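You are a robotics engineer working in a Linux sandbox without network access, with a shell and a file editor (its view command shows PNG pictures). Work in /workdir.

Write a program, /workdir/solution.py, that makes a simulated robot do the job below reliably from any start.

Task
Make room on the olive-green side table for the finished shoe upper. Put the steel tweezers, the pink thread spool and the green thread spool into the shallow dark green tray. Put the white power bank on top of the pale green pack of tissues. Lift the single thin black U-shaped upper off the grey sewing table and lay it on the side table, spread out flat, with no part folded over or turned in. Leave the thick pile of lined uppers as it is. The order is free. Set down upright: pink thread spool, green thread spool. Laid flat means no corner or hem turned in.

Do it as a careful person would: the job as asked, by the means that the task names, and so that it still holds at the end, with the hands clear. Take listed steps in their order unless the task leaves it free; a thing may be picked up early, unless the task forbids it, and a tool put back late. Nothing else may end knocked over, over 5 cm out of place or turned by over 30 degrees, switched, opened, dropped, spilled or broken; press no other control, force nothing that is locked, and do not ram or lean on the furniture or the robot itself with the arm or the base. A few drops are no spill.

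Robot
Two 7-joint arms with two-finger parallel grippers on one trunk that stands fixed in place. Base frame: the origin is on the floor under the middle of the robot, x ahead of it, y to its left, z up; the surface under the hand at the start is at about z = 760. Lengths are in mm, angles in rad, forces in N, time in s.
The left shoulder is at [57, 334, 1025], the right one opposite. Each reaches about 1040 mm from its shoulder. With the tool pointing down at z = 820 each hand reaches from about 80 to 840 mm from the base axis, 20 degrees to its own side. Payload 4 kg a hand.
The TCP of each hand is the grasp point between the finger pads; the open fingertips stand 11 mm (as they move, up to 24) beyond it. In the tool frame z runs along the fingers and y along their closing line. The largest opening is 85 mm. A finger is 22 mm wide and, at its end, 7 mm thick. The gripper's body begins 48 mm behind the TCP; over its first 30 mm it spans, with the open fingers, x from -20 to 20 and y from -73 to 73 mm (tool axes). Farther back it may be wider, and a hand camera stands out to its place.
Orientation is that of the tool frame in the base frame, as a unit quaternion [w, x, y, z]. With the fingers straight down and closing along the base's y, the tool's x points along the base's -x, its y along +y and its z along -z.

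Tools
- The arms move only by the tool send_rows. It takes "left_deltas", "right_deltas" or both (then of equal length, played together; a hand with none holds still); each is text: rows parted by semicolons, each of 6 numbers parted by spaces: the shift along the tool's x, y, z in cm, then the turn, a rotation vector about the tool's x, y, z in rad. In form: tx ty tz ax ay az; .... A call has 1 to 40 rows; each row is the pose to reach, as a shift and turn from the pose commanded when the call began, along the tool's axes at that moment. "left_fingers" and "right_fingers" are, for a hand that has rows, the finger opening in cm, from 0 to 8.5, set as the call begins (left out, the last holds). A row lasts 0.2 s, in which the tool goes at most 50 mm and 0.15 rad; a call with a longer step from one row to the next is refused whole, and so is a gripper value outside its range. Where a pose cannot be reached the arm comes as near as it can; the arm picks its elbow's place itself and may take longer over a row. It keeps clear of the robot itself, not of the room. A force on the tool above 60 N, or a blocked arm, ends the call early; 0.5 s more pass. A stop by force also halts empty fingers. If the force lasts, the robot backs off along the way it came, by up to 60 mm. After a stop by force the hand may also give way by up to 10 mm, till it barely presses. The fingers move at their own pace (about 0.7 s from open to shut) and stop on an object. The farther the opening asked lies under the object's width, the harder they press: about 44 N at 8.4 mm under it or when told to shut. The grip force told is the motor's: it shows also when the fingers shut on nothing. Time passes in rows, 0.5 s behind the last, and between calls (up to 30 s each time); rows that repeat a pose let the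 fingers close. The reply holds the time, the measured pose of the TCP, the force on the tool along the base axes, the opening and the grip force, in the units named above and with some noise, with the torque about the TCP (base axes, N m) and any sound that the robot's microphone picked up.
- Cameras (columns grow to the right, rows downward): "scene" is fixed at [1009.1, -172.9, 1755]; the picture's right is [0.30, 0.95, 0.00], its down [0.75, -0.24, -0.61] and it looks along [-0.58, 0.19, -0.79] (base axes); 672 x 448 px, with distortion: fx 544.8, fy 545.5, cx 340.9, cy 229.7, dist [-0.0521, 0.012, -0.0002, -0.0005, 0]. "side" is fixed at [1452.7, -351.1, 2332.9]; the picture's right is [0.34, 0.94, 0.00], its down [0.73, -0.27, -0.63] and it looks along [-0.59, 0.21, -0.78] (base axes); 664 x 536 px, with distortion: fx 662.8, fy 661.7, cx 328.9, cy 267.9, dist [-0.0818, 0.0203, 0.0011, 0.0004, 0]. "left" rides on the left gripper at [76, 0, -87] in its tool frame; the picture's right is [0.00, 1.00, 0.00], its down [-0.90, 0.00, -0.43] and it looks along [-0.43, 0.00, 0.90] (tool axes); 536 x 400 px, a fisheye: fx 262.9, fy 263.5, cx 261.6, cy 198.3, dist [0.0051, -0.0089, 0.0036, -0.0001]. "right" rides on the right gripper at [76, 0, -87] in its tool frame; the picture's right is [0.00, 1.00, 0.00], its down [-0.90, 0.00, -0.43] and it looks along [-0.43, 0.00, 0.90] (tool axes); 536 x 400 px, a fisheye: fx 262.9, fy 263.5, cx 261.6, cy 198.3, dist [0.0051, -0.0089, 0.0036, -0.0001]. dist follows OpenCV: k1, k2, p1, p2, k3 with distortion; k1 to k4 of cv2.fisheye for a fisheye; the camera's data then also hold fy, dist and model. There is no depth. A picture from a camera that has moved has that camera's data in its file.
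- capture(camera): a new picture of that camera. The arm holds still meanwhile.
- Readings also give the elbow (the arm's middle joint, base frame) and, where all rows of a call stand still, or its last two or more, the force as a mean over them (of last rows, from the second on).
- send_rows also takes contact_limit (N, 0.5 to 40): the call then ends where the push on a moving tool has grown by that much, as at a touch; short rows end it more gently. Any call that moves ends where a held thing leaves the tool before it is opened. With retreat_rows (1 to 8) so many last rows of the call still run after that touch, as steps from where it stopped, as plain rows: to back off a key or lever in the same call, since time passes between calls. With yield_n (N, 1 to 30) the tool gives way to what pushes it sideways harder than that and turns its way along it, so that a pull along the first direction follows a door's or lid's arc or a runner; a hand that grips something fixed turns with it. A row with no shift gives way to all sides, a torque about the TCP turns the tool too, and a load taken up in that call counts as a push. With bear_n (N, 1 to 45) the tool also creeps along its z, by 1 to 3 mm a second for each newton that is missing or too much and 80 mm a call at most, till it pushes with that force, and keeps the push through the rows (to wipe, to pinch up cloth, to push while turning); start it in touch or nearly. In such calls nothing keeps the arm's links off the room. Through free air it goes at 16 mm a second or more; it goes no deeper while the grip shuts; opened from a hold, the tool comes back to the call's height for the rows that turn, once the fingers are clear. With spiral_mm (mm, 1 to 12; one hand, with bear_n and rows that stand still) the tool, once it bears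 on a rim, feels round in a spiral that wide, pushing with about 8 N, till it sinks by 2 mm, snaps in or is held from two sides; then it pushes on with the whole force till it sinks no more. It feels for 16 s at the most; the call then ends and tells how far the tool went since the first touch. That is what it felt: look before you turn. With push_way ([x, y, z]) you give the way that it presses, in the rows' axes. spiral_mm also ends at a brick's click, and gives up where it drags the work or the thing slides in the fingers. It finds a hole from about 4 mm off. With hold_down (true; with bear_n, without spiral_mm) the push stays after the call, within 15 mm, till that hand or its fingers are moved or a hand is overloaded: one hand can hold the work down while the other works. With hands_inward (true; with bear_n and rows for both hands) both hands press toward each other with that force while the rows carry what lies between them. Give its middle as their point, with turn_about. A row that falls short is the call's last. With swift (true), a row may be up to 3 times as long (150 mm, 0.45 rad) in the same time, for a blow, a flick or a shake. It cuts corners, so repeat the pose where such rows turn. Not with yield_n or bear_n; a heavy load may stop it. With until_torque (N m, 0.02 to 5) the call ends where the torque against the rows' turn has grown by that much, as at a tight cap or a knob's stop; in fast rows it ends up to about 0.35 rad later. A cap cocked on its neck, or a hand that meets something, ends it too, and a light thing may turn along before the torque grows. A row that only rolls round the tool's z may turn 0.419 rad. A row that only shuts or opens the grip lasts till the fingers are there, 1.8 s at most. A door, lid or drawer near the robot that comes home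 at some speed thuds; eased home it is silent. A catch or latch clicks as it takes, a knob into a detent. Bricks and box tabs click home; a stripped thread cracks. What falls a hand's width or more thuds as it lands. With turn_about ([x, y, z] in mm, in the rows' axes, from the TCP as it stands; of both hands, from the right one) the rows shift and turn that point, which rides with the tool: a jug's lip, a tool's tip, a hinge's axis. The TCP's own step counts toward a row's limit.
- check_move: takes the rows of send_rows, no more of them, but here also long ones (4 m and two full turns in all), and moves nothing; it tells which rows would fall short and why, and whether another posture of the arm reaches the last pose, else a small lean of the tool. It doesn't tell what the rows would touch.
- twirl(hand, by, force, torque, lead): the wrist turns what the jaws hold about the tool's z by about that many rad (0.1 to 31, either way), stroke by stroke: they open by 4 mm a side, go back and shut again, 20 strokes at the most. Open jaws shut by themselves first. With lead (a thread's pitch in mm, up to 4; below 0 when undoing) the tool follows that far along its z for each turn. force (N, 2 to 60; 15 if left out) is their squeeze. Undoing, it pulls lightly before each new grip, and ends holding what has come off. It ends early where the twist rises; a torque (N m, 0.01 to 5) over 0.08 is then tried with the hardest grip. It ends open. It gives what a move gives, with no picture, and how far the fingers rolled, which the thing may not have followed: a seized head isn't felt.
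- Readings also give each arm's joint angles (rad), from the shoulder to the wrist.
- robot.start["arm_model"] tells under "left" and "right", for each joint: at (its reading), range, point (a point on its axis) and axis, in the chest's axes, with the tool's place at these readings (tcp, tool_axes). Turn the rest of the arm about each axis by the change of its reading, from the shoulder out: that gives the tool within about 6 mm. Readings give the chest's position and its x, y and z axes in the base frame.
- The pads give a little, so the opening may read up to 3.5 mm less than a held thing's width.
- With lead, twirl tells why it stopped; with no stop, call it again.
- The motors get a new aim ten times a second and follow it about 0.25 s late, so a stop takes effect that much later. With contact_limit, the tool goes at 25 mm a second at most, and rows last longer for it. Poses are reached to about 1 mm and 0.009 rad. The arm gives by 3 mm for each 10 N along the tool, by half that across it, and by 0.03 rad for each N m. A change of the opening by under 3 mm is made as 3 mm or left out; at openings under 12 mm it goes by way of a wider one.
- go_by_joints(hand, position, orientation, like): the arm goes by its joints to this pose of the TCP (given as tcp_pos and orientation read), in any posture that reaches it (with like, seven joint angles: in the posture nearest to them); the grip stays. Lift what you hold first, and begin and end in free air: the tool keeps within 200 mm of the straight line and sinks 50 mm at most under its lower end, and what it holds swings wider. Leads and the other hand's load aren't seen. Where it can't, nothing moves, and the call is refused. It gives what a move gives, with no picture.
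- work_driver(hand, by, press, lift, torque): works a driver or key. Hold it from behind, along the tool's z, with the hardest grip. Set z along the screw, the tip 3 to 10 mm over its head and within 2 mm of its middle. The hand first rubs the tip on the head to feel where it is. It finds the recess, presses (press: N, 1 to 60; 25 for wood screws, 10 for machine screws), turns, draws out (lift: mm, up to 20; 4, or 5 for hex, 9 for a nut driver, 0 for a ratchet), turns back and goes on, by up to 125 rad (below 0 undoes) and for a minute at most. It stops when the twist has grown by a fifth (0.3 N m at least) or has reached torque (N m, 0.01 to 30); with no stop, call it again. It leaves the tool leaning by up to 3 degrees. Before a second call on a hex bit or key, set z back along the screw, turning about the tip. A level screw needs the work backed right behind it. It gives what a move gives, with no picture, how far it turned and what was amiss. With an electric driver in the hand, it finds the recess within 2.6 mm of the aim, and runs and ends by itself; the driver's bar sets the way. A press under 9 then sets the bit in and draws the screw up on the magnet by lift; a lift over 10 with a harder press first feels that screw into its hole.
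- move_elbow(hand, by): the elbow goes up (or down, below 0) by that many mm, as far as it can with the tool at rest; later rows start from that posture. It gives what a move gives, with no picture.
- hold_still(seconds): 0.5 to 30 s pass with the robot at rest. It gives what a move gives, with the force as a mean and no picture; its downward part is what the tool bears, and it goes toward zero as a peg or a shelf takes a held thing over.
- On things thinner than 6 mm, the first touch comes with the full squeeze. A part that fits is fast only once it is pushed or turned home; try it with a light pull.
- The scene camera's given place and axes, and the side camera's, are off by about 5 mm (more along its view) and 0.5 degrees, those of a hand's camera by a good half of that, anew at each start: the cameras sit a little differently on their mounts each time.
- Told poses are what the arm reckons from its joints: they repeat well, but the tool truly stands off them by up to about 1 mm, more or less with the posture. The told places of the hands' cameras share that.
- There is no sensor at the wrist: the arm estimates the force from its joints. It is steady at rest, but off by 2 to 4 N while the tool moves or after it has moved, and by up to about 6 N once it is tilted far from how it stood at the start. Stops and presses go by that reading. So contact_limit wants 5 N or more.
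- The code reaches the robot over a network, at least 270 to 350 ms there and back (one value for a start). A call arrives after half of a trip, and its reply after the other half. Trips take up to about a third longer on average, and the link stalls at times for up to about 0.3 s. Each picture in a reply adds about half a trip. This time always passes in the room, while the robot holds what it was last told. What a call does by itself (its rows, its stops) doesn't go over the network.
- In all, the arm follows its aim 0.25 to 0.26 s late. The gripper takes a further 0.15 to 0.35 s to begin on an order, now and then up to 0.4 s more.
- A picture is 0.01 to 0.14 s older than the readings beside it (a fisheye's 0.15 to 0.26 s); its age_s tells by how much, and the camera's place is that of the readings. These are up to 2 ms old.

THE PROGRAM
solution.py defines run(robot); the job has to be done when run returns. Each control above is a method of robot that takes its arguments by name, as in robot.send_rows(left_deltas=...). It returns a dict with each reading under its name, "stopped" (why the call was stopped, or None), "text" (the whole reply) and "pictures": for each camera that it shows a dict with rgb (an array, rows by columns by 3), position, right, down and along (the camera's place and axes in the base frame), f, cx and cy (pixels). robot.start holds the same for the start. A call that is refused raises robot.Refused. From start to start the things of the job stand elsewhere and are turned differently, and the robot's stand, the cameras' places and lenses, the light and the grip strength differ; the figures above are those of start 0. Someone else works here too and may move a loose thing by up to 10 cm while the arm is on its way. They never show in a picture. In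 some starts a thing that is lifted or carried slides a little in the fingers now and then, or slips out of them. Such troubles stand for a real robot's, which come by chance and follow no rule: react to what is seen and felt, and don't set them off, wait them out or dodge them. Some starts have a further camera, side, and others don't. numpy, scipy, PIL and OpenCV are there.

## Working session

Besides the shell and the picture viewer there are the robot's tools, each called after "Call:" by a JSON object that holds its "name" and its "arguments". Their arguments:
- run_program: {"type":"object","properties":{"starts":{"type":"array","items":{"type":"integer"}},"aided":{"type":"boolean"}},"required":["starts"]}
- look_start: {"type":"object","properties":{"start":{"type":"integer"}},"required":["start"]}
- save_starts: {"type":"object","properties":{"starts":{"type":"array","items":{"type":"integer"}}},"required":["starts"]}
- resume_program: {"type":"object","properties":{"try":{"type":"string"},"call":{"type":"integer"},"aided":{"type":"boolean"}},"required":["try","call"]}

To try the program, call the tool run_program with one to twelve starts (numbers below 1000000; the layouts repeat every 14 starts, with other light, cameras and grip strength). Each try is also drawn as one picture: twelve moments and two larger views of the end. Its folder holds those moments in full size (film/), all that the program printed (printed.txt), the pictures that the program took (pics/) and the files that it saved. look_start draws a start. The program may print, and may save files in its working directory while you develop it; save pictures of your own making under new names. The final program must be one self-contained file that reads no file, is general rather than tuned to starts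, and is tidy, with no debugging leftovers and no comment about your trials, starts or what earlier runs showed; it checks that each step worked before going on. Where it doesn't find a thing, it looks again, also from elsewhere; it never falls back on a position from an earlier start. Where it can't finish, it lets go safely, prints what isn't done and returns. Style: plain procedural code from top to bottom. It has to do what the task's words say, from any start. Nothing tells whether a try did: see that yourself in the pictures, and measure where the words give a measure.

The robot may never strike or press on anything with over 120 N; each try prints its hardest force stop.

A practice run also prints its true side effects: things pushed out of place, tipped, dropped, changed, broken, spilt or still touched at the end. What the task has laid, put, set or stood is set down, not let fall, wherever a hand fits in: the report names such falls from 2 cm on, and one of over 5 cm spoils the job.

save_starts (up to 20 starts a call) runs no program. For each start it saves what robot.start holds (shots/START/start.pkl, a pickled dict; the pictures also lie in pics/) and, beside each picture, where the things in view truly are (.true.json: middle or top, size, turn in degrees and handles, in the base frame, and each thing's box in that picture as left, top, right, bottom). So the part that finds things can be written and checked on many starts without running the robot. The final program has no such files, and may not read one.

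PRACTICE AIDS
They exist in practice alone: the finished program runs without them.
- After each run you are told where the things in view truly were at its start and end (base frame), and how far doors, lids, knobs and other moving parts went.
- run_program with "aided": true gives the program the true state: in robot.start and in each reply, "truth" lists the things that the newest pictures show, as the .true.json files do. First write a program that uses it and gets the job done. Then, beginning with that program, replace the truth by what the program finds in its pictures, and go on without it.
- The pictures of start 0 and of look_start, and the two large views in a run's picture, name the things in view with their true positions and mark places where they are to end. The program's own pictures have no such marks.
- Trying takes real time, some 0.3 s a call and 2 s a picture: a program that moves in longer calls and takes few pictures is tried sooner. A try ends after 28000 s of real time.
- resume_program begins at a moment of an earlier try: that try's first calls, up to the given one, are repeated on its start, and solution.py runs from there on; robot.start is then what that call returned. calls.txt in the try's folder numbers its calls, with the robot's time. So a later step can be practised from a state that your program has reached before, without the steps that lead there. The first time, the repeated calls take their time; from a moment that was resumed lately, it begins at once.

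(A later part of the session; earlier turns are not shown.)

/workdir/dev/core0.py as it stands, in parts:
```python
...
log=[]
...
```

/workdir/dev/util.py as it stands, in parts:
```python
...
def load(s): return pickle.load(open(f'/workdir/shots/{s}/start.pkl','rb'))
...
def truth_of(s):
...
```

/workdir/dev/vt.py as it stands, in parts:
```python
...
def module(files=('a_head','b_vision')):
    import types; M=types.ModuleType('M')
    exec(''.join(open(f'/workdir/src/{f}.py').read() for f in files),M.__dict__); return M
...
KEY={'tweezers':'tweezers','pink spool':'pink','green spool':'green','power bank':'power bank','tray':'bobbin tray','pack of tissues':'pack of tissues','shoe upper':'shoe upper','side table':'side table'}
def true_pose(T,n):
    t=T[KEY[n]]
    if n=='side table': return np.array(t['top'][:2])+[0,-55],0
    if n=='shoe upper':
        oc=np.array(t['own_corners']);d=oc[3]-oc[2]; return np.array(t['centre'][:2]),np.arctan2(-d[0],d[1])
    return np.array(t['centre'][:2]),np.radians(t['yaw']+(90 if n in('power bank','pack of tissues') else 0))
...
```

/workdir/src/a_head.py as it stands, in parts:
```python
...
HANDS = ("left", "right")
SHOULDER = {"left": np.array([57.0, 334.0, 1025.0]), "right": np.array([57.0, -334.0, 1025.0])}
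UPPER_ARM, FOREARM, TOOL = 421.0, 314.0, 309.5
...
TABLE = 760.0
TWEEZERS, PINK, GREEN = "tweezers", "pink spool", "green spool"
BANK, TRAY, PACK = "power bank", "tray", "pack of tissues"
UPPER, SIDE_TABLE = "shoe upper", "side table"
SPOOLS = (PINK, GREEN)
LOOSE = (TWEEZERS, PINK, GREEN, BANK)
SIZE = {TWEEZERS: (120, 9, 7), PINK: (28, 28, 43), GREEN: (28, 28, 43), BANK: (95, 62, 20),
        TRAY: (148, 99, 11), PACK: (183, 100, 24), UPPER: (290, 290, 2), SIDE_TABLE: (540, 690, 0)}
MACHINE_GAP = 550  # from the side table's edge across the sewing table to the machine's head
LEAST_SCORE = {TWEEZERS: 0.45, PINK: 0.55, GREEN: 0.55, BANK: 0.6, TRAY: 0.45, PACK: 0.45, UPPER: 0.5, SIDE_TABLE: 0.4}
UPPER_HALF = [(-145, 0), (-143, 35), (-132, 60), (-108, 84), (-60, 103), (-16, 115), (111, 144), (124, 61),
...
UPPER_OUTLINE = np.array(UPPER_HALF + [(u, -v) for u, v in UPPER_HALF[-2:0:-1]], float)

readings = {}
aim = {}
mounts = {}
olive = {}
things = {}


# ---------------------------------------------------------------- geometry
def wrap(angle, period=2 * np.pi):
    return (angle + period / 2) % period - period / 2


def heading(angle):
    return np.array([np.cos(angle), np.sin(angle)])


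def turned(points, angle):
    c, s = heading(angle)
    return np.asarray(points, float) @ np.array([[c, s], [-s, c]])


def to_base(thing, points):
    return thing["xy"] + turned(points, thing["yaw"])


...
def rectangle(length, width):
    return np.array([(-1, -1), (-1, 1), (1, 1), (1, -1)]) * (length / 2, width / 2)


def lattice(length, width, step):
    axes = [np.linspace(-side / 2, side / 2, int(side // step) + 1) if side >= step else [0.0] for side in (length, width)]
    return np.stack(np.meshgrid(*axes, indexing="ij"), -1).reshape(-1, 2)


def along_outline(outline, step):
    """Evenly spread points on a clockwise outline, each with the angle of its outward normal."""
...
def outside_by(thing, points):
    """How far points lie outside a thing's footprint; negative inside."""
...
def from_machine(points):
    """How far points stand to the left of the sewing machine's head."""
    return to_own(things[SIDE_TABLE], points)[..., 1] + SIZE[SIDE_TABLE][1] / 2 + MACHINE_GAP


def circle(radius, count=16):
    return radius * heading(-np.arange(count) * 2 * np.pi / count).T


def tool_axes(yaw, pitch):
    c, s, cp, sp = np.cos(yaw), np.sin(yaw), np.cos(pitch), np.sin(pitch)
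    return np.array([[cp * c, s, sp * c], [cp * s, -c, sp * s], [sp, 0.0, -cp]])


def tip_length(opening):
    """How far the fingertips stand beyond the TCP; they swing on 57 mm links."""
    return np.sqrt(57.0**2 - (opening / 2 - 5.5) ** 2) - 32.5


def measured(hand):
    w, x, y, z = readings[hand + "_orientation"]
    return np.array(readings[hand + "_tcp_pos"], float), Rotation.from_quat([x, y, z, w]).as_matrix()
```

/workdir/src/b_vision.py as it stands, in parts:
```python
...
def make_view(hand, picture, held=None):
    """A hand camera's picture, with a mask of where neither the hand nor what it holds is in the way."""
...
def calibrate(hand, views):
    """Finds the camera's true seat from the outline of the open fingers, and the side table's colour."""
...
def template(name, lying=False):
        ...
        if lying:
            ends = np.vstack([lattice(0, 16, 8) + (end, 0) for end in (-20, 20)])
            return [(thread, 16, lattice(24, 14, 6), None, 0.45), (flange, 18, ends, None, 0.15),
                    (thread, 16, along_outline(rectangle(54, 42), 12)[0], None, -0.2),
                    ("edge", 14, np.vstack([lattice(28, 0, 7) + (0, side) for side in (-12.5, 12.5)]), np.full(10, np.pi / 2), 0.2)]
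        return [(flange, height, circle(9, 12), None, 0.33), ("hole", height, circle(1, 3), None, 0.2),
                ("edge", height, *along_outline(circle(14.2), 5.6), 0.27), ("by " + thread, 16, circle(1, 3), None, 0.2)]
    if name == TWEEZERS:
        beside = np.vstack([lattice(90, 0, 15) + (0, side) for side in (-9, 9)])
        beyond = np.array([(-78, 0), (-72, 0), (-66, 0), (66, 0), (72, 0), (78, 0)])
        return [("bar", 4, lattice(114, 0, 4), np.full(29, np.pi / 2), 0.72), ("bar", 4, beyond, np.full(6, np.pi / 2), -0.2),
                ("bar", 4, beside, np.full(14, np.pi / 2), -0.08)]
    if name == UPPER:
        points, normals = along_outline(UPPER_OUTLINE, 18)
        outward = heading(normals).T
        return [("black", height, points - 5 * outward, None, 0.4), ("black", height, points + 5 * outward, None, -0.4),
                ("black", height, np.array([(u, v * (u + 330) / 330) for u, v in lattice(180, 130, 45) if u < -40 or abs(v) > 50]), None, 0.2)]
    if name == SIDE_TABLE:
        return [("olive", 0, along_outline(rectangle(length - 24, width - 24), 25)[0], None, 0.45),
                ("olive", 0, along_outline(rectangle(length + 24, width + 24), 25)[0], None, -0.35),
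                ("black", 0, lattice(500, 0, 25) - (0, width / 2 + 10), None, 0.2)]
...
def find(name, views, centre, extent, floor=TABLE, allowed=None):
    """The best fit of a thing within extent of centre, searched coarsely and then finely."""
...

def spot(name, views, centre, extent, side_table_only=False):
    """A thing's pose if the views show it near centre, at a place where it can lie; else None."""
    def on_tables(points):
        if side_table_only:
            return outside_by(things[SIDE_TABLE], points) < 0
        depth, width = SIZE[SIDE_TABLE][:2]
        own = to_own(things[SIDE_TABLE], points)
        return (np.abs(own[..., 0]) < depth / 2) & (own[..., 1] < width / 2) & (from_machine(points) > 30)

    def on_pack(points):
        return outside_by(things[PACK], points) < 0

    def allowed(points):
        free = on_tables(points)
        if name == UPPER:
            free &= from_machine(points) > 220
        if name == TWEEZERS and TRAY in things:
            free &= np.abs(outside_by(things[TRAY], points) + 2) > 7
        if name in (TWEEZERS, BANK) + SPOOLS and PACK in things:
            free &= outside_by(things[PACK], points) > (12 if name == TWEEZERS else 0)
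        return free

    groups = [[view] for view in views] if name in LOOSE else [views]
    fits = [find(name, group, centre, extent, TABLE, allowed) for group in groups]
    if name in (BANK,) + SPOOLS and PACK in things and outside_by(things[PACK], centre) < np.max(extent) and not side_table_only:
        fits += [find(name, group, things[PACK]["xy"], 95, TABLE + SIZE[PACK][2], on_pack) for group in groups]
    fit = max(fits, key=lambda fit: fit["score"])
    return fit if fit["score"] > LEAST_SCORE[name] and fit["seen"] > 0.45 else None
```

View /workdir/start0/pics/000_side.png

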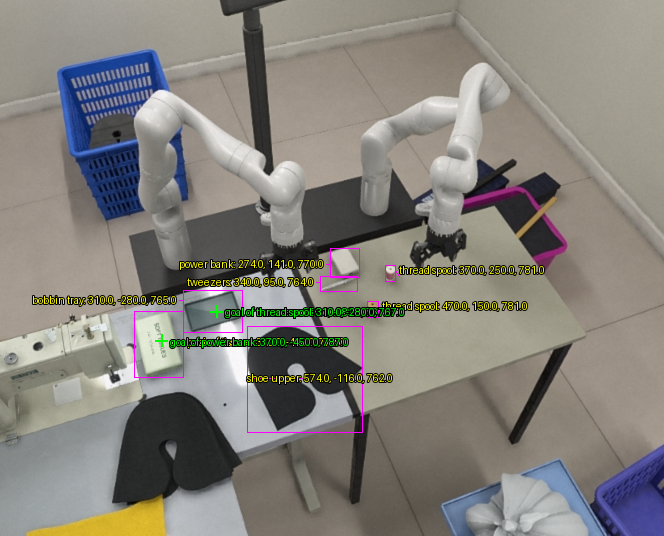

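```bash
cd /workdir && cat dev/e2.py; cat runs/003_start0/printed.txt | cut -c1-260 | tail -12; ls runs/003_start0; python -c "
import json;d=json.load(open('shots/0/pics/000_side.true.json'))
for t in d['things']: print({k:v for k,v in t.items() if k not in('box',)})" | cut -c1-520
```

```text
def run(robot):
    note(robot.start)
    def snap(tag,cam='scene'):
        r=note(robot.capture(camera=cam)); u=thing(r,'shoe upper')
        if u: print(tag,u[0]['centre'],u[0]['own_corners'],u[0]['top_z'],u[0]['lies_open'])
    r=move(robot,{'left':[(580,480,1080,0)]},step=20); snap('over')
    r=move(robot,{'left':[(580,480,1010,0)]},step=10); snap('touch')
    r=move(robot,{'left':[(530,480,960,0)]},step=10); snap('a')
    r=move(robot,{'left':[(450,480,890,0)]},step=10); snap('b'); snap('b','left')
    r=move(robot,{'left':[(360,480,795,0)]},step=10); snap('c'); snap('c','left')
    r=still(robot,['left'],4,fingers=45); snap('open')
    r=move(robot,{'left':[(360,480,850,0),(450,480,1050,0)]},step=25); snap('end'); snap('end','left')
over [630.0, 473.0, 971.0] [[565.0, 515.0, 1030.0], [549.0, 446.0, 1013.0], [673.0, 414.0, 837.0], [606.0, 555.0, 862.0]] 1069.0 0.45
touch [629.0, 476.0, 900.0] [[565.0, 516.0, 959.0], [549.0, 447.0, 942.0], [670.0, 419.0, 764.0], [605.0, 557.0, 791.0]] 998.0 0.44
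a [588.0, 479.0, 856.0] [[516.0, 518.0, 911.0], [501.0, 449.0, 892.0], [690.0, 391.0, 762.0], [570.0, 596.0, 762.0]] 950.0 0.59
b [533.0, 479.0, 801.0] [[441.0, 512.0, 829.0], [423.0, 452.0, 816.0], [663.0, 381.0, 762.0], [582.0, 621.0, 762.0]] 878.0 0.83
b [533.0, 479.0, 801.0] [[441.0, 512.0, 829.0], [423.0, 452.0, 816.0], [663.0, 381.0, 762.0], [582.0, 621.0, 762.0]] 878.0 0.83
c [458.0, 473.0, 763.0] [[356.0, 528.0, 762.0], [334.0, 425.0, 762.0], [584.0, 329.0, 762.0], [512.0, 655.0, 762.0]] 784.0 1.0
c [458.0, 473.0, 763.0] [[356.0, 528.0, 762.0], [334.0, 425.0, 762.0], [584.0, 329.0, 762.0], [512.0, 655.0, 762.0]] 784.0 1.0
open [466.0, 472.0, 762.0] [[366.0, 548.0, 762.0], [337.0, 405.0, 762.0], [598.0, 346.0, 762.0], [547.0, 636.0, 762.0]] 769.0 1.0
end [466.0, 472.0, 762.0] [[366.0, 548.0, 762.0], [337.0, 405.0, 762.0], [598.0, 346.0, 762.0], [547.0, 636.0, 762.0]] 769.0 1.0
end [466.0, 472.0, 762.0] [[366.0, 548.0, 762.0], [337.0, 405.0, 762.0], [598.0, 346.0, 762.0], [547.0, 636.0, 762.0]] 769.0 1.0
calls.txt
film
film.png
pics
printed.txt
solution.py
{'name': 'tweezers', 'centre': [340.0, 95.0, 764.0], 'size': [120.0, 9.0, 8.0], 'yaw': -85.0, 'tilt': 0, 'foot_top_z': [760.0, 767.0]}
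{'name': 'bobbin tray', 'centre': [310.0, -280.0, 765.0], 'size': [150.0, 100.0, 11.0], 'yaw': -90.0, 'tilt': 0, 'foot_top_z': [760.0, 771.0]}
{'name': 'thread spool', 'centre': [370.0, 250.0, 781.0], 'size': [28.0, 28.0, 43.0], 'yaw': -90.0, 'tilt': 0, 'foot_top_z': [760.0, 803.0]}
{'name': 'thread spool', 'centre': [470.0, 150.0, 781.0], 'size': [28.0, 28.0, 43.0], 'yaw': -90.0, 'tilt': 0, 'foot_top_z': [760.0, 803.0]}
{'name': 'power bank', 'centre': [274.0, 141.0, 770.0], 'size': [62.0, 95.0, 20.0], 'yaw': -87.0, 'tilt': 0, 'foot_top_z': [760.0, 780.0]}
{'name': 'pack of tissues', 'centre': [370.0, -450.0, 772.0], 'size': [100.0, 185.0, 24.0], 'yaw': -90.0, 'tilt': 0, 'foot_top_z': [760.0, 784.0]}
{'name': 'shoe upper', 'centre': [574.0, -116.0, 762.0], 'corners': [[727.0, -216.0, 762.0], [631.0, 57.0, 762.0], [430.0, -99.0, 762.0], [490.0, -229.0, 762.0]], 'top_z': 762.0, 'own_corners': [[463.0, -53.0, 762.0], [459.0, -208.0, 762.0], [727.0, -216.0, 762.0], [631.0, 57.0, 762.0]], 'lies_open': 1.0}
{'name': 'side table', 'top': [470.0, 400.0, 760.0], 'size': [540.0, 480.0], 'yaw': -90.0}
```

```bash
cd /workdir && python - <<'E'
p='src/b_vision.py';s=open(p).read()
s=s.replace('''        return [("bar", 4, lattice(114, 0, 4), np.full(29, np.pi / 2), 0.72), ("bar", 4, beyond, np.full(6, np.pi / 2), -0.2),
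                ("bar", 4, beside, np.full(14, np.pi / 2), -0.08)]
''','''        return [("bar", 4, lattice(114, 0, 4), np.full(29, np.pi / 2), 0.68), ("bar", 4, beyond, np.full(6, np.pi / 2), -0.2),
                ("black", 4, beside, None, -0.12)]
''').replace("for side in (-9, 9)])\n        beyond","for side in (-11, 11)])\n        beyond")
s=s.replace('''        free = on_tables(points)
''','''        free = on_tables(points)
        for place in ruled_out.get(name, []):
            free &= np.linalg.norm(points - place, axis=-1) > 30
''')
s=s.replace('''def spot(name, views, centre, extent, side_table_only=False):
    """A thing's pose if the views show it near centre, at a place where it can lie; else None."""
    def on_tables(points):
        if side_table_only:
            return outside_by(things[SIDE_TABLE], points) < 0
''','''def spot(name, views, centre, extent, lenience=0.0):
    """A thing's pose if the views show it near centre, at a place where it can lie; else None."""
    def on_tables(points):
''').replace(" < np.max(extent) and not side_table_only:"," < np.min(extent):")
s=s.replace('''    return fit if fit["score"] > LEAST_SCORE[name] and fit["seen"] > 0.45 else None''','''    return fit if fit["score"] > LEAST_SCORE[name] - lenience and fit["seen"] > 0.3 else None''')
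open(p,'w').write(s)
p='src/a_head.py';s=open(p).read()
s=s.replace("LEAST_SCORE = {TWEEZERS: 0.45, PINK: 0.55, GREEN: 0.55, BANK: 0.6, TRAY: 0.45, PACK: 0.45, UPPER: 0.5, SIDE_TABLE: 0.4}",
"MACHINE_HEIGHT = 310\nLEAST_SCORE = {TWEEZERS: 0.7, PINK: 0.65, GREEN: 0.65, BANK: 0.75, TRAY: 0.5, PACK: 0.45, UPPER: 0.5, SIDE_TABLE: 0.4}")
s=s.replace('''readings = {}
''','''GRIP = {TWEEZERS: (36, 9, 0.7), PINK: (60, 27, 13), GREEN: (60, 27, 13), BANK: (85, 62, 3.5)}  # opening, width, tips over the floor
DESTINATION = {TWEEZERS: TRAY, PINK: TRAY, GREEN: TRAY, BANK: PACK}
TRAY_SLOT = {TWEEZERS: (0, 22), PINK: (34, -17), GREEN: (-34, -17)}
HOVER = 890.0  # TCP height for close looks and for going about empty-handed
LIFT = 58.0  # how high a thing is carried
PITCHES = (0.0, 0.2, -0.2, 0.4, -0.4)
HAND_HULL = np.array([(x, y, z) for x in (-20, 20) for y, z in ((-55, 20), (55, 20), (-73, -48), (73, -48))]
                     + [(100, y, -90) for y in (-25, 25)]
                     + [(50 * np.cos(a), 50 * np.sin(a), z) for a in np.arange(8) * np.pi / 4 for z in (-170, -260)])
PARK = {"left": (450, 560, 1050, 0.3, 0), "right": (400, -520, 1130, 0, 0)}
LOOKOUTS = [{"left": (430, 370, 1090, 0, 0), "right": (430, -240, 1090, 0, 0)},
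            {"left": (600, 370, 1090, 0, 0.2), "right": (600, -200, 1090, 0, 0.2)},
            {"left": (560, 560, 1000, 0.4, 0), "right": (480, 0, 1000, 0.6, 0)},
            {"left": (340, 520, 1000, 1.2, 0), "right": (360, -40, 1000, 1.4, 0)},
            {"left": (620, 220, 980, -0.2, 0.2), "right": (440, -330, 1000, 0.3, 0)}]

readings = {}
''').replace("things = {}\n","things = {}\nruled_out = {}\n")
open(p,'w').write(s)
E
cat > src/c_motion.py <<'E'


# ---------------------------------------------------------------- moving

def bearing(hand, point):
    return np.arctan2(point[1] - SHOULDER[hand][1], point[0] - SHOULDER[hand][0])


def pose_of(hand):
    """The pose last commanded, with its yaw wound as the wrist's last joint is."""
    place, axes = aim[hand]
    about = bearing(hand, place) + readings[hand + "_joint angles"][6] * (-1 if hand == "left" else 1)
    yaw = about + wrap(np.arctan2(axes[0, 1], -axes[1, 1]) - about)
    return np.r_[place, yaw, np.arctan2(axes[2, 0], -axes[2, 2])]


def at_height(pose, z):
    return np.r_[pose[:2], z, pose[3:]]


def raised(pose, by):
    return at_height(pose, pose[2] + by)


def reach_margin(hand, pose):
    """Roughly how many mm a pose lies inside what the arm's length and wrist joints allow."""
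    along = tool_axes(*pose[3:])[:, 2]
    arm = pose[:3] - TOOL * along - SHOULDER[hand]
    span = np.linalg.norm(arm)
    margin = min(span - 255, 730 - span)
    if margin < 0:
        return margin
    slope = np.arcsin(arm[2] / span) - np.arccos((FOREARM**2 + span**2 - UPPER_ARM**2) / (2 * FOREARM * span))
    azimuth = np.arctan2(arm[1], arm[0])
    bend = np.arccos(along @ np.r_[heading(azimuth) * np.cos(slope), np.sin(slope)])
    return min(margin, 300 * (1.98 - bend), 300 * (2.4 - abs(pose[3] - azimuth)))


def machine_margin(pose):
    """How far the hand, its camera and the wrist stay from the sewing machine."""
    points = pose[:3] + HAND_HULL @ tool_axes(*pose[3:]).T
    low = points[:, 2] < TABLE + MACHINE_HEIGHT
    return from_machine(points[low, :2]).min() if low.any() and SIDE_TABLE in things else np.inf


def send(robot, rows, opening=None, **options):
    """Plays the poses given for each hand as one call; gives why it was stopped, or None."""
    for hand, poses in rows.items():
        place, axes = aim[hand]
        deltas = [np.r_[axes.T @ (pose[:3] - place) / 10, Rotation.from_matrix(axes.T @ tool_axes(*pose[3:])).as_rotvec()] for pose in poses]
        options[hand + "_deltas"] = "; ".join(" ".join(f"{value:.4f}" for value in delta) for delta in deltas)
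        if opening is not None:
            options[hand + "_fingers"] = float(np.clip(opening, 0, 85)) / 10
    reply = robot.send_rows(**options)
    readings.update(reply)
    for hand, poses in rows.items():
        place, axes = measured(hand)
        wanted = tool_axes(*poses[-1][3:])
        lag = Rotation.from_matrix(wanted.T @ axes).as_rotvec()
        arrived = not reply["stopped"] and np.linalg.norm(place - poses[-1][:3]) < 4
        aim[hand] = ((place + poses[-1][:3]) / 2 if arrived else place,
                     wanted @ Rotation.from_rotvec(lag * (0.4 if np.linalg.norm(lag) < 0.02 else 1)).as_matrix())
    return reply["stopped"]


def move(robot, ways, step=45.0, opening=None):
    """Takes each hand through its waypoints, starting and ending gently; step is in mm a row."""
    paths = {hand: np.array([pose_of(hand), *way], float) for hand, way in ways.items()}
    legs = np.max([np.maximum(np.linalg.norm(np.diff(path[:, :3], axis=0), axis=1) / step,
                              np.linalg.norm(np.diff(path[:, 3:], axis=0), axis=1) / 0.13) for path in paths.values()], axis=0)
    marks = np.r_[0, np.cumsum(legs + 1e-3)]
    pace = np.r_[0.35, 0.7, np.ones(max(int(np.ceil(marks[-1])) - 2, 0)), 0.7, 0.35]
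    times = np.cumsum(pace) / pace.sum() * marks[-1]
    rows = {hand: np.array([np.interp(times, marks, column) for column in path.T]).T for hand, path in paths.items()}
    for first in range(0, len(times), 22):
        stopped = send(robot, {hand: poses[first:first + 22] for hand, poses in rows.items()}, opening)
        if stopped:
            return stopped
    return None


def route(hand, goal, height=HOVER):
    """Waypoints to goal that cross at height or above, and keep off the shoulder and the sewing machine."""
    way = np.linspace(*[at_height(pose, max(pose[2], height)) for pose in (pose_of(hand), np.array(goal, float))], 9)
    out = way[:, :2] - SHOULDER[hand][:2]
    radius = np.linalg.norm(out, axis=1)
    way[:, :2] += out * np.maximum(min(radius[0], radius[-1], 330) / radius - 1, 0)[:, None]
    for pose in way[1:-1]:
        pose[1] += max(0, 15 - machine_margin(pose))
    return [*way, goal]


def travel(robot, hand, goal, step=45.0, opening=None, height=HOVER):
    return move(robot, {hand: route(hand, goal, height)}, step, opening)


def park(robot, hands):
    ways = {hand: route(hand, PARK[hand]) for hand in hands if np.linalg.norm(pose_of(hand)[:3] - PARK[hand][:3]) > 20}
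    if ways:
        move(robot, ways, opening=85)


def lower(robot, hand, expected, lowest):
    """Goes straight down, slowly from just over the expected height on; tells whether the hand met something."""
    pose = pose_of(hand)
    slow = min(pose[2], expected + 9)
    heights = np.r_[np.arange(pose[2], slow, -5)[1:], np.arange(slow, lowest, -2), lowest]
    for first in range(0, len(heights), 40):
        if send(robot, {hand: [at_height(pose, z) for z in heights[first:first + 40]]}, contact_limit=6):
            return True
    return False


def set_fingers(robot, hand, opening):
    send(robot, {hand: [pose_of(hand)] * 2}, opening)
    return readings[hand + "_width"]
E
cat > src/d_plan.py <<'E'


# ---------------------------------------------------------------- looking for things

def look(robot, hand, held=None):
    return make_view(hand, robot.capture(camera=hand)["pictures"][hand], held)


def note(fit):
    """Records a thing's pose; one that looks the same half a turn round keeps the nearer yaw."""
    if fit["name"] in things and fit["name"] != UPPER:
        before = things[fit["name"]]["yaw"]
        fit["yaw"] = before + wrap(fit["yaw"] - before, np.pi)
    things[fit["name"]] = fit


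def refresh(name, view):
    """Looks for a thing round where it was; gives how far off it is now, or None if it is not to be seen."""
    fit = spot(name, [view], things[name]["xy"], 130)
    if fit is None:
        return None
    moved = np.linalg.norm(fit["xy"] - things[name]["xy"])
    note(fit)
    return moved


def search(robot, names, first_time=False):
    """Looks down from one pair of lookouts after another till all the named things are found."""
    views = [make_view(hand, robot.start["pictures"][hand]) for hand in HANDS] if first_time else []
    for count, lookouts in enumerate(LOOKOUTS):
        move(robot, {hand: route(hand, lookouts[hand], 1000 if count else 1090 if first_time else HOVER) for hand in HANDS}, opening=85)
        views += [look(robot, hand) for hand in HANDS]
        if count == 0:
            continue
        if first_time and count == 1:
            for hand in HANDS:
                calibrate(hand, [view for view in views if view["hand"] == hand])
            views = views[2:]
        if SIDE_TABLE not in things:
            fit = find(SIDE_TABLE, views, (520, 340), 160)
            if fit["score"] < LEAST_SCORE[SIDE_TABLE]:
                continue
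            note(fit)
        for name in names:
            if name not in things:
                side = 0 if name in LOOSE and first_time and count == 1 else -270 if name in LOOSE + (UPPER,) and count > 1 or not first_time else -620
                fit = spot(name, views, to_base(things[SIDE_TABLE], (0, side)), (280, 620 if side == -270 else 350), 0.12)
                if fit:
                    note(fit)
        if all(name in things for name in names):
            return


def lose(name):
    """Forgets a thing that is not where it was thought to be, and rules that place out."""
    ruled_out.setdefault(name, []).append(things.pop(name)["xy"])


# ---------------------------------------------------------------- planning

def in_place(name):
    if name not in things or DESTINATION[name] not in things:
        return False
    thing, holder = things[name], things[DESTINATION[name]]
    if name == BANK:
        return thing["floor"] > TABLE and outside_by(holder, thing["xy"]) < -28
    if name == TWEEZERS:
        return outside_by(holder, to_base(thing, lattice(120, 0, 120))).max() < -7
    return not thing["lying"] and outside_by(holder, thing["xy"]) < -18


def room_at(points, floor, *ignored):
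    """The least distance from the points to any other thing that stands higher than floor."""
    others = [thing for name, thing in things.items()
              if name not in ignored + (SIDE_TABLE, TRAY) and thing["floor"] + SIZE[name][2] > floor]
    return min([outside_by(thing, points).min() for thing in others], default=np.inf)


def footprint(thing):
    return to_base(thing, circle(14, 8) if thing["name"] in SPOOLS else along_outline(rectangle(*SIZE[thing["name"]][:2]), 15)[0])


def best_pose(hand, pitch, thing):
    """The best pose for a hand on a thing as it lies, or is to lie, with its merit; None if there is none."""
    name = thing["name"]
    opening, width, gap = GRIP[name]
    ahead = bearing(hand, thing["xy"])
    yaws = np.arange(-8, 9) * 0.26 if name in SPOOLS else wrap(thing["yaw"] + np.array([0, np.pi]) - ahead)
    z = thing["floor"] + gap + tip_length(width) * np.cos(pitch) + 11 * abs(np.sin(pitch))
    fingers = np.vstack([lattice(26, 18, 9) + (0, side * (opening / 2 + 8)) for side in (-1, 1)])
    options = []
    for yaw in ahead + yaws:
        pose = np.r_[thing["xy"], z, yaw, pitch]
        margin = min(reach_margin(hand, pose), reach_margin(hand, at_height(pose, HOVER)), machine_margin(pose))
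        if margin > 0:
            room = room_at(thing["xy"] + turned(fingers, yaw), thing["floor"] + gap, name)
            merit = min(margin, 40) / 4 + 1.5 * min(room, 15) - 2 * abs(yaw - ahead) - 2 * abs(yaw - pose_of(hand)[3]) - 20 * abs(pitch)
            options.append((merit, pose))
    return max(options, key=lambda option: option[0], default=None)


def final_places(name):
    """Places for a thing on the pack or in the tray, each with its merit."""
    holder = things[DESTINATION[name]]

    def place(own, turn, floor):
        return {"name": name, "lying": False, "xy": to_base(holder, own), "yaw": holder["yaw"] + turn, "floor": floor}

    if name == BANK:
        return [(-np.hypot(*own) / 2 - cost, place(own, turn, TABLE + SIZE[PACK][2])) for own in lattice(20, 20, 10)
                for turn, cost in ((0, 0), (np.pi / 2, 5), (0.5, 8), (-0.5, 8), (1.05, 9), (-1.05, 9))]
    spots = np.vstack([TRAY_SLOT[name], lattice(0, 48, 8) if name == TWEEZERS else lattice(88, 40, 10)])
    places = [place(own, 0, TABLE + 2) for own in spots]
    merits = [2 * min(room_at(footprint(one), TABLE, name, UPPER), 16) - 32 - np.hypot(*(own - spots[0])) / 4 for own, one in zip(spots, places)]
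    return [(max(merits), places[np.argmax(merits)])]


def halfway_places(name):
    """Free places on the side table that the right hand reaches well, each with its merit."""
    table = things[SIDE_TABLE]
    options = []
    for xy in to_base(table, lattice(400, 160, 40) - (0, 200)):
        span = np.linalg.norm(xy - SHOULDER["right"][:2])
        room = min(room_at(xy[None], TABLE, name) - max(SIZE[name][:2]) / 2, 50)
        options.append((room - max(span - 600, 0) / 2 - max(350 - np.linalg.norm(xy - SHOULDER["left"][:2]), 0) / 4 - 50, xy))
    merit, xy = max(options, key=lambda option: option[0])
    return [(merit, {"name": name, "lying": False, "xy": xy, "yaw": yaw, "floor": TABLE}) for yaw in (0.0, 0.6)]


def best_drop(hand, pitch, places):
    options = [(merit + option[0], option[1]) for merit, place in places for option in [best_pose(hand, pitch, place)] if option]
    return max(options, key=lambda option: option[0], default=None)


def best_plan(name):
    """The best hand and grasp to bring a thing to its place, else halfway: (merit, hand, grasp, places)."""
    for places, hands, cost in ((final_places, HANDS, 0), (halfway_places, HANDS[:1], 10)):
        targets = places(name)
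        options = []
        for hand in hands:
            for pitch in PITCHES:
                grasp = best_pose(hand, pitch, things[name])
                drop = grasp and best_drop(hand, pitch, targets)
                if drop:
                    way = np.linalg.norm(grasp[1][:2] - pose_of(hand)[:2])
                    options.append((grasp[0] + drop[0] - cost - min(way, 100) / 25, hand, grasp[1], places))
        if options:
            return max(options, key=lambda option: option[0])
    return None
E
cat > src/e_job.py <<'E'


# ---------------------------------------------------------------- the small things

def other(hand):
    return HANDS[hand == "left"]


def holds(hand, name):
    return 0.4 * GRIP[name][1] < readings[hand + "_width"] < GRIP[name][1] + 6


def held_block(name):
    """Corners of a box round a held thing, in the tool frame."""
    length, width, height = SIZE[name]
    bottom = tip_length(GRIP[name][1]) + GRIP[name][2]
    return [(x, y, z) for x, y in rectangle(length + 14, width + 8) for z in (bottom + 3, bottom - height - 4)]


def approach(robot, name):
    """Brings a hand over a thing till a close look agrees with the plan; gives that plan, or None."""
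    looked = None
    for _ in range(5):
        plan = best_plan(name)
        if plan is None:
            return None
        hand, grasp = plan[1:3]
        off = np.abs(grasp - pose_of(hand))
        if looked == hand and np.hypot(*off[:2]) < 15 and off[3] < 0.3 and off[4] < 0.1:
            return plan
        park(robot, [other(hand)])
        travel(robot, hand, at_height(grasp, HOVER), opening=85)
        view, looked = look(robot, hand), hand
        if refresh(name, view) is None:
            lose(name)
            return None
        for neighbour in LOOSE:
            if neighbour != name and neighbour in things and np.linalg.norm(things[neighbour]["xy"] - grasp[:2]) < 200:
                fit = spot(neighbour, [view], things[neighbour]["xy"], 110, -0.1)
                if fit:
                    note(fit)
    return None


def take(robot, hand, name, grasp):
    """Goes down round a thing, grips it and lifts it; tells whether it came along."""
    move(robot, {hand: [at_height(grasp, HOVER - 10), at_height(grasp, TABLE + 85)]}, 25, GRIP[name][0])
    met = lower(robot, hand, grasp[2] if name == TWEEZERS else grasp[2] - 9, grasp[2] - (6 if name == TWEEZERS else 0))
    if pose_of(hand)[2] < grasp[2] + 7:
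        if met:
            send(robot, {hand: [raised(pose_of(hand), 1.5)] * 2})
        set_fingers(robot, hand, 0)
        if holds(hand, name) and not move(robot, {hand: [at_height(grasp, grasp[2] + LIFT)]}, 15) and holds(hand, name):
            return True
    let_go(robot, hand, GRIP[name][0])
    return False


def let_go(robot, hand, opening):
    set_fingers(robot, hand, opening)
    pose = pose_of(hand)
    move(robot, {hand: [at_height(pose, max(pose[2], HOVER))]}, 20)
    set_fingers(robot, hand, 85)


def carry(robot, hand, name, places):
    """Carries a held thing over its place, looking for that anew; gives the pose to set it down at, or None if it slipped."""
    pitch, level = pose_of(hand)[4], pose_of(hand)[2]
    pitch = min(PITCHES, key=lambda one: abs(one - pitch))
    holder = DESTINATION[name]
    for rise in (0, 50, 50, 90, None):
        drop = rise is not None and best_drop(hand, pitch, places(name))
        if not drop:
            places = halfway_places
            drop = best_drop(hand, pitch, places(name)) or (0, at_height(pose_of(hand), level - LIFT))
        if travel(robot, hand, at_height(drop[1], level + (rise or 0)), 30, height=level) or not holds(hand, name):
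            return None
        if places is halfway_places:
            return drop[1]
        moved = refresh(holder, look(robot, hand, held_block(name)))
        if moved is not None and moved < 12:
            drop = best_drop(hand, pitch, places(name))
            if drop:
                return None if travel(robot, hand, at_height(drop[1], level), 20, height=level) else drop[1]


def shift(robot, name):
    """One attempt to bring a thing to its place, or halfway; ends with a look at where it came to lie."""
    plan = approach(robot, name)
    if plan is None:
        return
    _, hand, grasp, places = plan
    floor = things[name]["floor"]
    if take(robot, hand, name, grasp):
        drop = carry(robot, hand, name, places)
        if holds(hand, name):
            drop = pose_of(hand) if drop is None else drop
            lower(robot, hand, drop[2], grasp[2] - floor + TABLE - 8)
        let_go(robot, hand, GRIP[name][1] + 16)
    ruled_out.pop(name, None)
    things[name]["xy"] = pose_of(hand)[:2]
    view = look(robot, hand)
    if outside_by(things[DESTINATION[name]], things[name]["xy"]) < 30:
        refresh(DESTINATION[name], view)
    if refresh(name, view) is None:
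        del things[name]


def clear_side_table(robot):
    attempts = dict.fromkeys(LOOSE, 0)
    while True:
        waiting = [name for name in LOOSE if not in_place(name) and attempts[name] < 8]
        if not waiting:
            return
        missing = [name for name in dict.fromkeys([DESTINATION[name] for name in waiting] + waiting) if name not in things]
        if missing:
            search(robot, missing)
        plans = {name: name in things and DESTINATION[name] in things and best_plan(name) for name in waiting}
        for name in waiting:
            if not plans[name]:
                attempts[name] += 3
        if any(plans.values()):
            name = max(filter(plans.get, plans), key=lambda name: plans[name][0] - 5 * attempts[name] + 8 * (name == TWEEZERS))
            attempts[name] += 1
            shift(robot, name)


# ---------------------------------------------------------------- the shoe upper

def upper_in_place():
    return UPPER in things and things[UPPER]["score"] > 0.85 and outside_by(things[SIDE_TABLE], to_base(things[UPPER], UPPER_OUTLINE)).max() < -30


def pinch_pose(hand):
    upper = things[UPPER]
    xy = to_base(upper, (-110, 0))
    ahead = bearing(hand, xy)
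    for pitch in PITCHES:
        pose = np.r_[xy, TABLE + 25, ahead + wrap(upper["yaw"] - ahead), pitch]
        if reach_margin(hand, pose) > 0:
            return pose


def move_upper(robot):
    hand = "left"
    park(robot, [other(hand)])
    for _ in range(3):
        pinch = pinch_pose(hand)
        over = at_height(pinch, 960)
        over[4] = 0.3
        travel(robot, hand, over, opening=85)
        moved = refresh(UPPER, look(robot, hand))
        if moved is None:
            return
        if moved < 25:
            break
    pinch = pinch_pose(hand)
    move(robot, {hand: [at_height(pinch, TABLE + 90), at_height(pinch, TABLE + 50)]}, 25, 40)
    lower(robot, hand, pinch[2], pinch[2] - 8)
    send(robot, {hand: [pose_of(hand)] * 4}, bear_n=8)
    aim[hand] = measured(hand)
    send(robot, {hand: [pose_of(hand)] * 8}, 0, bear_n=8)
    aim[hand] = measured(hand)
    table = things[SIDE_TABLE]

    def laying(forward, z):
        return np.r_[to_base(table, (forward, 30)), z, table["yaw"], 0]

    top = np.r_[to_base(things[UPPER], (-50, 0)) + (0, 90), 1050, pinch[3], 0]
    if not move(robot, {hand: [raised(pinch, 40), top]}, 20) and not travel(robot, hand, laying(95, 1050), 25):
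        if not move(robot, {hand: [laying(95, 1010), laying(45, 960), laying(-35, 890), laying(-125, 797)]}, 12):
            lower(robot, hand, TABLE + 26, TABLE + 20)
    let_go(robot, hand, 45)
    travel(robot, hand, laying(-40, 1010), opening=85)
    fit = spot(UPPER, [look(robot, hand)], table["xy"], 200)
    if fit:
        note(fit)


def run(robot):
    readings.update(robot.start)
    aim.update({hand: measured(hand) for hand in HANDS})
    search(robot, (TRAY, PACK, UPPER) + LOOSE, first_time=True)
    clear_side_table(robot)
    move_upper(robot)
    park(robot, HANDS)
    undone = [name for name in LOOSE if not in_place(name)] + [UPPER] * (not upper_in_place())
    print("Not done: " + ", ".join(undone) if undone else "All done.")
E
cat > dev/trace.py <<'E'


# ======== development tracing (not part of the final program)
import pickle, time, functools
np.set_printoptions(suppress=True, linewidth=220, precision=2)
_log, _out = [], None
def _say(*a):
    global _out
    if _out is None: _out = open('out.txt', 'w', buffering=1)
    print('%6.1f' % readings.get('time', 0), *a, file=_out)
def _fmt(v):
    if isinstance(v, dict) and 'xy' in v: return '<%s %.0f,%.0f yaw %.0f%s%s s%.2f v%.2f>' % (v['name'][:6], *v['xy'], np.degrees(v['yaw']), ' LYING' * v['lying'], ' hi' * (v['floor'] > 765), v.get('score', 0), v.get('seen', 0))
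    if isinstance(v, np.ndarray): return '[' + ' '.join(('%.0f' if abs(x) > 7 else '%.2f') % x for x in v.ravel()[:7]) + ']'
    if isinstance(v, (float, np.floating)): return '%.1f' % v
    if isinstance(v, (tuple, list)): return '(' + ' '.join(map(_fmt, v)) + ')'
    if callable(v): return getattr(v, '__name__', '?')
    if isinstance(v, dict): return 'view' if 'rgb' in v else '{..}'
    return str(v) if isinstance(v, (str, int, bool, np.bool_, type(None))) else ''
def _trace(name, args=True, state=False):
    if name not in globals(): return
    f = globals()[name]
    @functools.wraps(f)
    def g(*a, **k):
        r = f(*a, **k)
        h = next((x for x in a if isinstance(x, str) and x in HANDS), None)
        _say(name, *([_fmt(x) for x in a if not (isinstance(x, list) and x and isinstance(x[0], dict))] if args else [a[0]]), '->', _fmt(r),
             *(['| z %.1f w %.1f F' % (readings[h + '_tcp_pos'][2], readings[h + '_width']), readings[h + '_contact_force']] if state and h else []))
        return r
    globals()[name] = g
_look = look
def look(robot, hand, held=None):
    v = _look(robot, hand, held)
    q = {k: x for k, x in v.items() if k != 'clear'}
    q.update(rgb=cv2.imencode('.png', v['rgb'])[1], held=held, time=readings['time'], things={n: dict(t) for n, t in things.items()}, mounts=dict(mounts), olive=dict(olive))
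    _log.append(q); pickle.dump(_log, open('log.pkl', 'wb'))
    _say('look#%d' % (len(_log) - 1), hand, _fmt(pose_of(hand)))
    return v
_send = send
def send(robot, rows, opening=None, **o):
    r = _send(robot, rows, opening, **o)
    for h, p in rows.items():
        e = np.linalg.norm(measured(h)[0] - p[-1][:3])
        if (r and not ('contact_limit' in o and 'touch' in r.lower() + 'touch' and 'left' not in r.lower().replace('left hand', '').replace('left arm', ''))) or (e > 4 and not r and 'bear_n' not in o):
            _say('!! send', h, 'err %.0f' % e, _fmt(p[-1]), 'w', readings[h + '_width'], r, '|', readings['text'][:150].replace('\n', ' ') if not r else '')
    return r
_trace('spot', False)
for _n in ('approach', 'search', 'lose', 'flatness', 'stand_up'): _trace(_n)
for _n in ('take', 'carry', 'lower', 'set_fingers', 'pinch_up'): _trace(_n, state=True)
_run = run
def run(robot):
    try:
        _run(robot)
    finally:
        _say('end cpu %.0f' % time.process_time(), *[_fmt(t) for t in things.values()])
E
cat > dev/build.sh <<'E'
#!/bin/bash
# build.sh [final]
cd /workdir; cat src/[a-z]_*.py > solution.py; [ "$1" = final ] || cat dev/trace.py >> solution.py; python -m py_compile solution.py && rm -rf __pycache__; wc -l solution.py
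E
chmod +x dev/build.sh; dev/build.sh
cat > dev/tp.py <<'E'
from vt import *
M=module(('a_head','b_vision','c_motion','d_plan','e_job'))
seen=set()
for s in range(60):
    st=U.load(s);T=U.truth_of(s);M.things.clear()
    try:
        for n in KEY:
            xy,yaw=true_pose(T,n);M.things[n]=dict(name=n,xy=np.array(xy,float)+((14,5) if n=='side table' else 0),yaw=yaw,lying=False,floor=760.)
    except KeyError as e: print(s,'no',e);continue
    k=tuple(M.things['tray']['xy'])+tuple(M.things['tweezers']['xy'])
    if k in seen: continue
    seen.add(k)
    M.pose_of=lambda h:np.array(M.PARK[h],float)
    t=time.time();o=[]
    for n in M.LOOSE:
        p=M.best_plan(n)
        o.append('%s %s'%(n[:4],'NONE' if p is None else '%3.0f %s %+.1f %s'%(p[0],p[1][0],p[2][4],p[3].__name__[:4])))
    pp=M.pinch_pose('left')
    print(s,' | '.join(o),'pinch',None if pp is None else pp[4],'t=%.1f'%(time.time()-t))
E
cd dev && python tp.py
```

```text
885 solution.py
0 twee  37 l +0.0 fina | pink  51 l +0.0 fina | gree  57 l +0.0 fina | powe  54 r +0.0 fina pinch 0.0 t=0.4
1 twee  55 l +0.0 fina | pink  46 r +0.2 fina | gree  57 l +0.0 fina | powe  47 r +0.0 fina pinch 0.0 t=0.4
2 twee  47 l +0.2 fina | pink  50 l +0.2 fina | gree  57 l +0.0 fina | powe  44 l +0.0 half pinch 0.0 t=0.3
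3 twee  57 r +0.0 fina | pink  60 l +0.0 fina | gree  58 l +0.0 fina | powe  43 l +0.2 fina pinch 0.0 t=0.3
4 twee  29 l -0.4 fina | pink  53 r +0.0 fina | gree  53 l +0.0 fina | powe  50 r +0.0 fina pinch 0.2 t=0.4
5 twee  56 r +0.0 fina | pink  45 l +0.2 fina | gree  50 l +0.2 fina | powe  17 l +0.0 half pinch 0.0 t=0.3
6 twee  55 r +0.0 fina | pink  61 l +0.0 fina | gree  50 l +0.0 fina | powe  45 r +0.0 fina pinch 0.0 t=0.3
7 twee  55 l +0.0 fina | pink  58 l +0.0 fina | gree  58 l +0.0 fina | powe  55 r +0.0 fina pinch 0.0 t=0.4
8 twee  54 l +0.0 fina | pink  58 l +0.0 fina | gree  58 l +0.0 fina | powe  41 r +0.2 fina pinch 0.0 t=0.5
9 twee  50 r +0.0 fina | pink  38 l +0.4 fina | gree  54 r +0.0 fina | powe  41 r +0.0 fina pinch 0.0 t=0.4
10 twee  50 l +0.0 fina | pink  58 l +0.0 fina | gree  58 l +0.0 fina | powe  45 l +0.2 fina pinch 0.0 t=0.3
11 twee  55 r +0.0 fina | pink  58 l +0.0 fina | gree  58 l +0.0 fina | powe  56 r +0.0 fina pinch 0.0 t=0.4
12 twee  54 r +0.0 fina | pink  46 l +0.2 fina | gree  50 l +0.0 fina | powe  48 r +0.2 fina pinch 0.0 t=0.2
13 twee  54 r +0.0 fina | pink  59 l +0.0 fina | gree  58 l +0.0 fina | powe  54 r +0.0 fina pinch 0.0 t=0.4
```

Call:
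{"name": "run_program", "arguments": {"starts": [0]}}

```text
start 0: the program ran to its end; ended at 585 s after 245 calls; force stops 0; side effects: thread spool tipped; picture: runs/008_start0/film.png
truly, at the start (base frame, mm): tweezers middle [340.0, 95.0, 764.0], turned -85.0 degrees; bobbin tray middle [310.0, -280.0, 765.0], turned -90.0 degrees; thread spool middle [370.0, 250.0, 781.0], turned -90.0 degrees; thread spool middle [470.0, 150.0, 781.0], turned -90.0 degrees; power bank middle [274.0, 141.0, 770.0], turned -87.0 degrees; pack of tissues middle [370.0, -450.0, 772.0], turned -90.0 degrees; shoe upper middle [574.0, -116.0, 762.0], its own corners [[463.0, -53.0, 762.0], [459.0, -208.0, 762.0], [727.0, -216.0, 762.0], [631.0, 57.0, 762.0]], 100% lying open; side table top [470.0, 400.0, 760.0], turned -90.0 degrees
truly, at the end (base frame, mm): tweezers middle [340.0, 95.0, 764.0], turned -85.0 degrees; bobbin tray middle [310.0, -280.0, 765.0], turned -90.0 degrees; thread spool middle [346.0, -133.0, 774.0], turned -7.0 degrees; thread spool middle [331.0, -314.0, 785.0], turned -105.0 degrees; power bank middle [371.0, -450.0, 794.0], turned -89.0 degrees; pack of tissues middle [370.0, -450.0, 772.0], turned -90.0 degrees; shoe upper middle [569.0, -109.0, 762.0], its own corners [[453.0, -63.0, 762.0], [463.0, -209.0, 762.0], [731.0, -193.0, 762.0], [602.0, 72.0, 762.0]], 100% lying open; side table top [470.0, 400.0, 760.0], turned -90.0 degrees; foot pressure screw middle [448.0, -587.0, 1019.0], turned to 135.0 degrees (shut 0.0, open 270.0); pre-tension nut middle [363.0, -625.0, 980.0], turned to 135.0 degrees (shut 0.0, open 270.0); foot lifter middle [489.0, -570.0, 862.0], turned to -0.0 degrees (shut 0.0, open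 80.0); winder spindle middle [450.0, -775.0, 996.0], turned to 0.0 degrees (shut 0.0, open 360.0); winder latch middle [433.0, -812.0, 1003.0], turned to 0.0 degrees (shut 0.0, open 48.0); presser foot middle [439.0, -588.0, 784.0], slid to -0.0 (shut 0.0, open 13.0); slide plate middle [430.0, -548.0, 760.0], slid to -0.0 (shut 0.0, open 45.0); seam key middle [456.0, -875.0, 1025.0], slid to -0.0 (shut 0.0, open 3.0)
truly, parts that move: foot pressure screw turns from 0 (shut) to 270 (open) degrees: 135 at the start, 135 to 135 on the way, 135 at the end; foot lifter turns from 0 (shut) to 80 (open) degrees: -0 at the start, -0 to -0 on the way, -0 at the end; pre-tension nut turns from 0 (shut) to 270 (open) degrees: 135 at the start, 135 to 135 on the way, 135 at the end; winder spindle turns from 0 (shut) to 360 (open) degrees: 0 at the start, 0 to 0 on the way, 0 at the end; winder latch turns from 0 (shut) to 48 (open) degrees: 0 at the start, 0 to 0 on the way, 0 at the end; presser foot slides from 0 (shut) to 13 (open) mm: -0 at the start, -0 to -0 on the way, -0 at the end; slide plate slides from 0 (shut) to 45 (open) mm: -0 at the start, -0 to -0 on the way, -0 at the end; needle bar slides from 0 (shut) to 31 (open) mm: 0 at the start, 0 to 0 on the way, 0 at the end
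Not done: tweezers, pink spool, power bank, shoe upper
```

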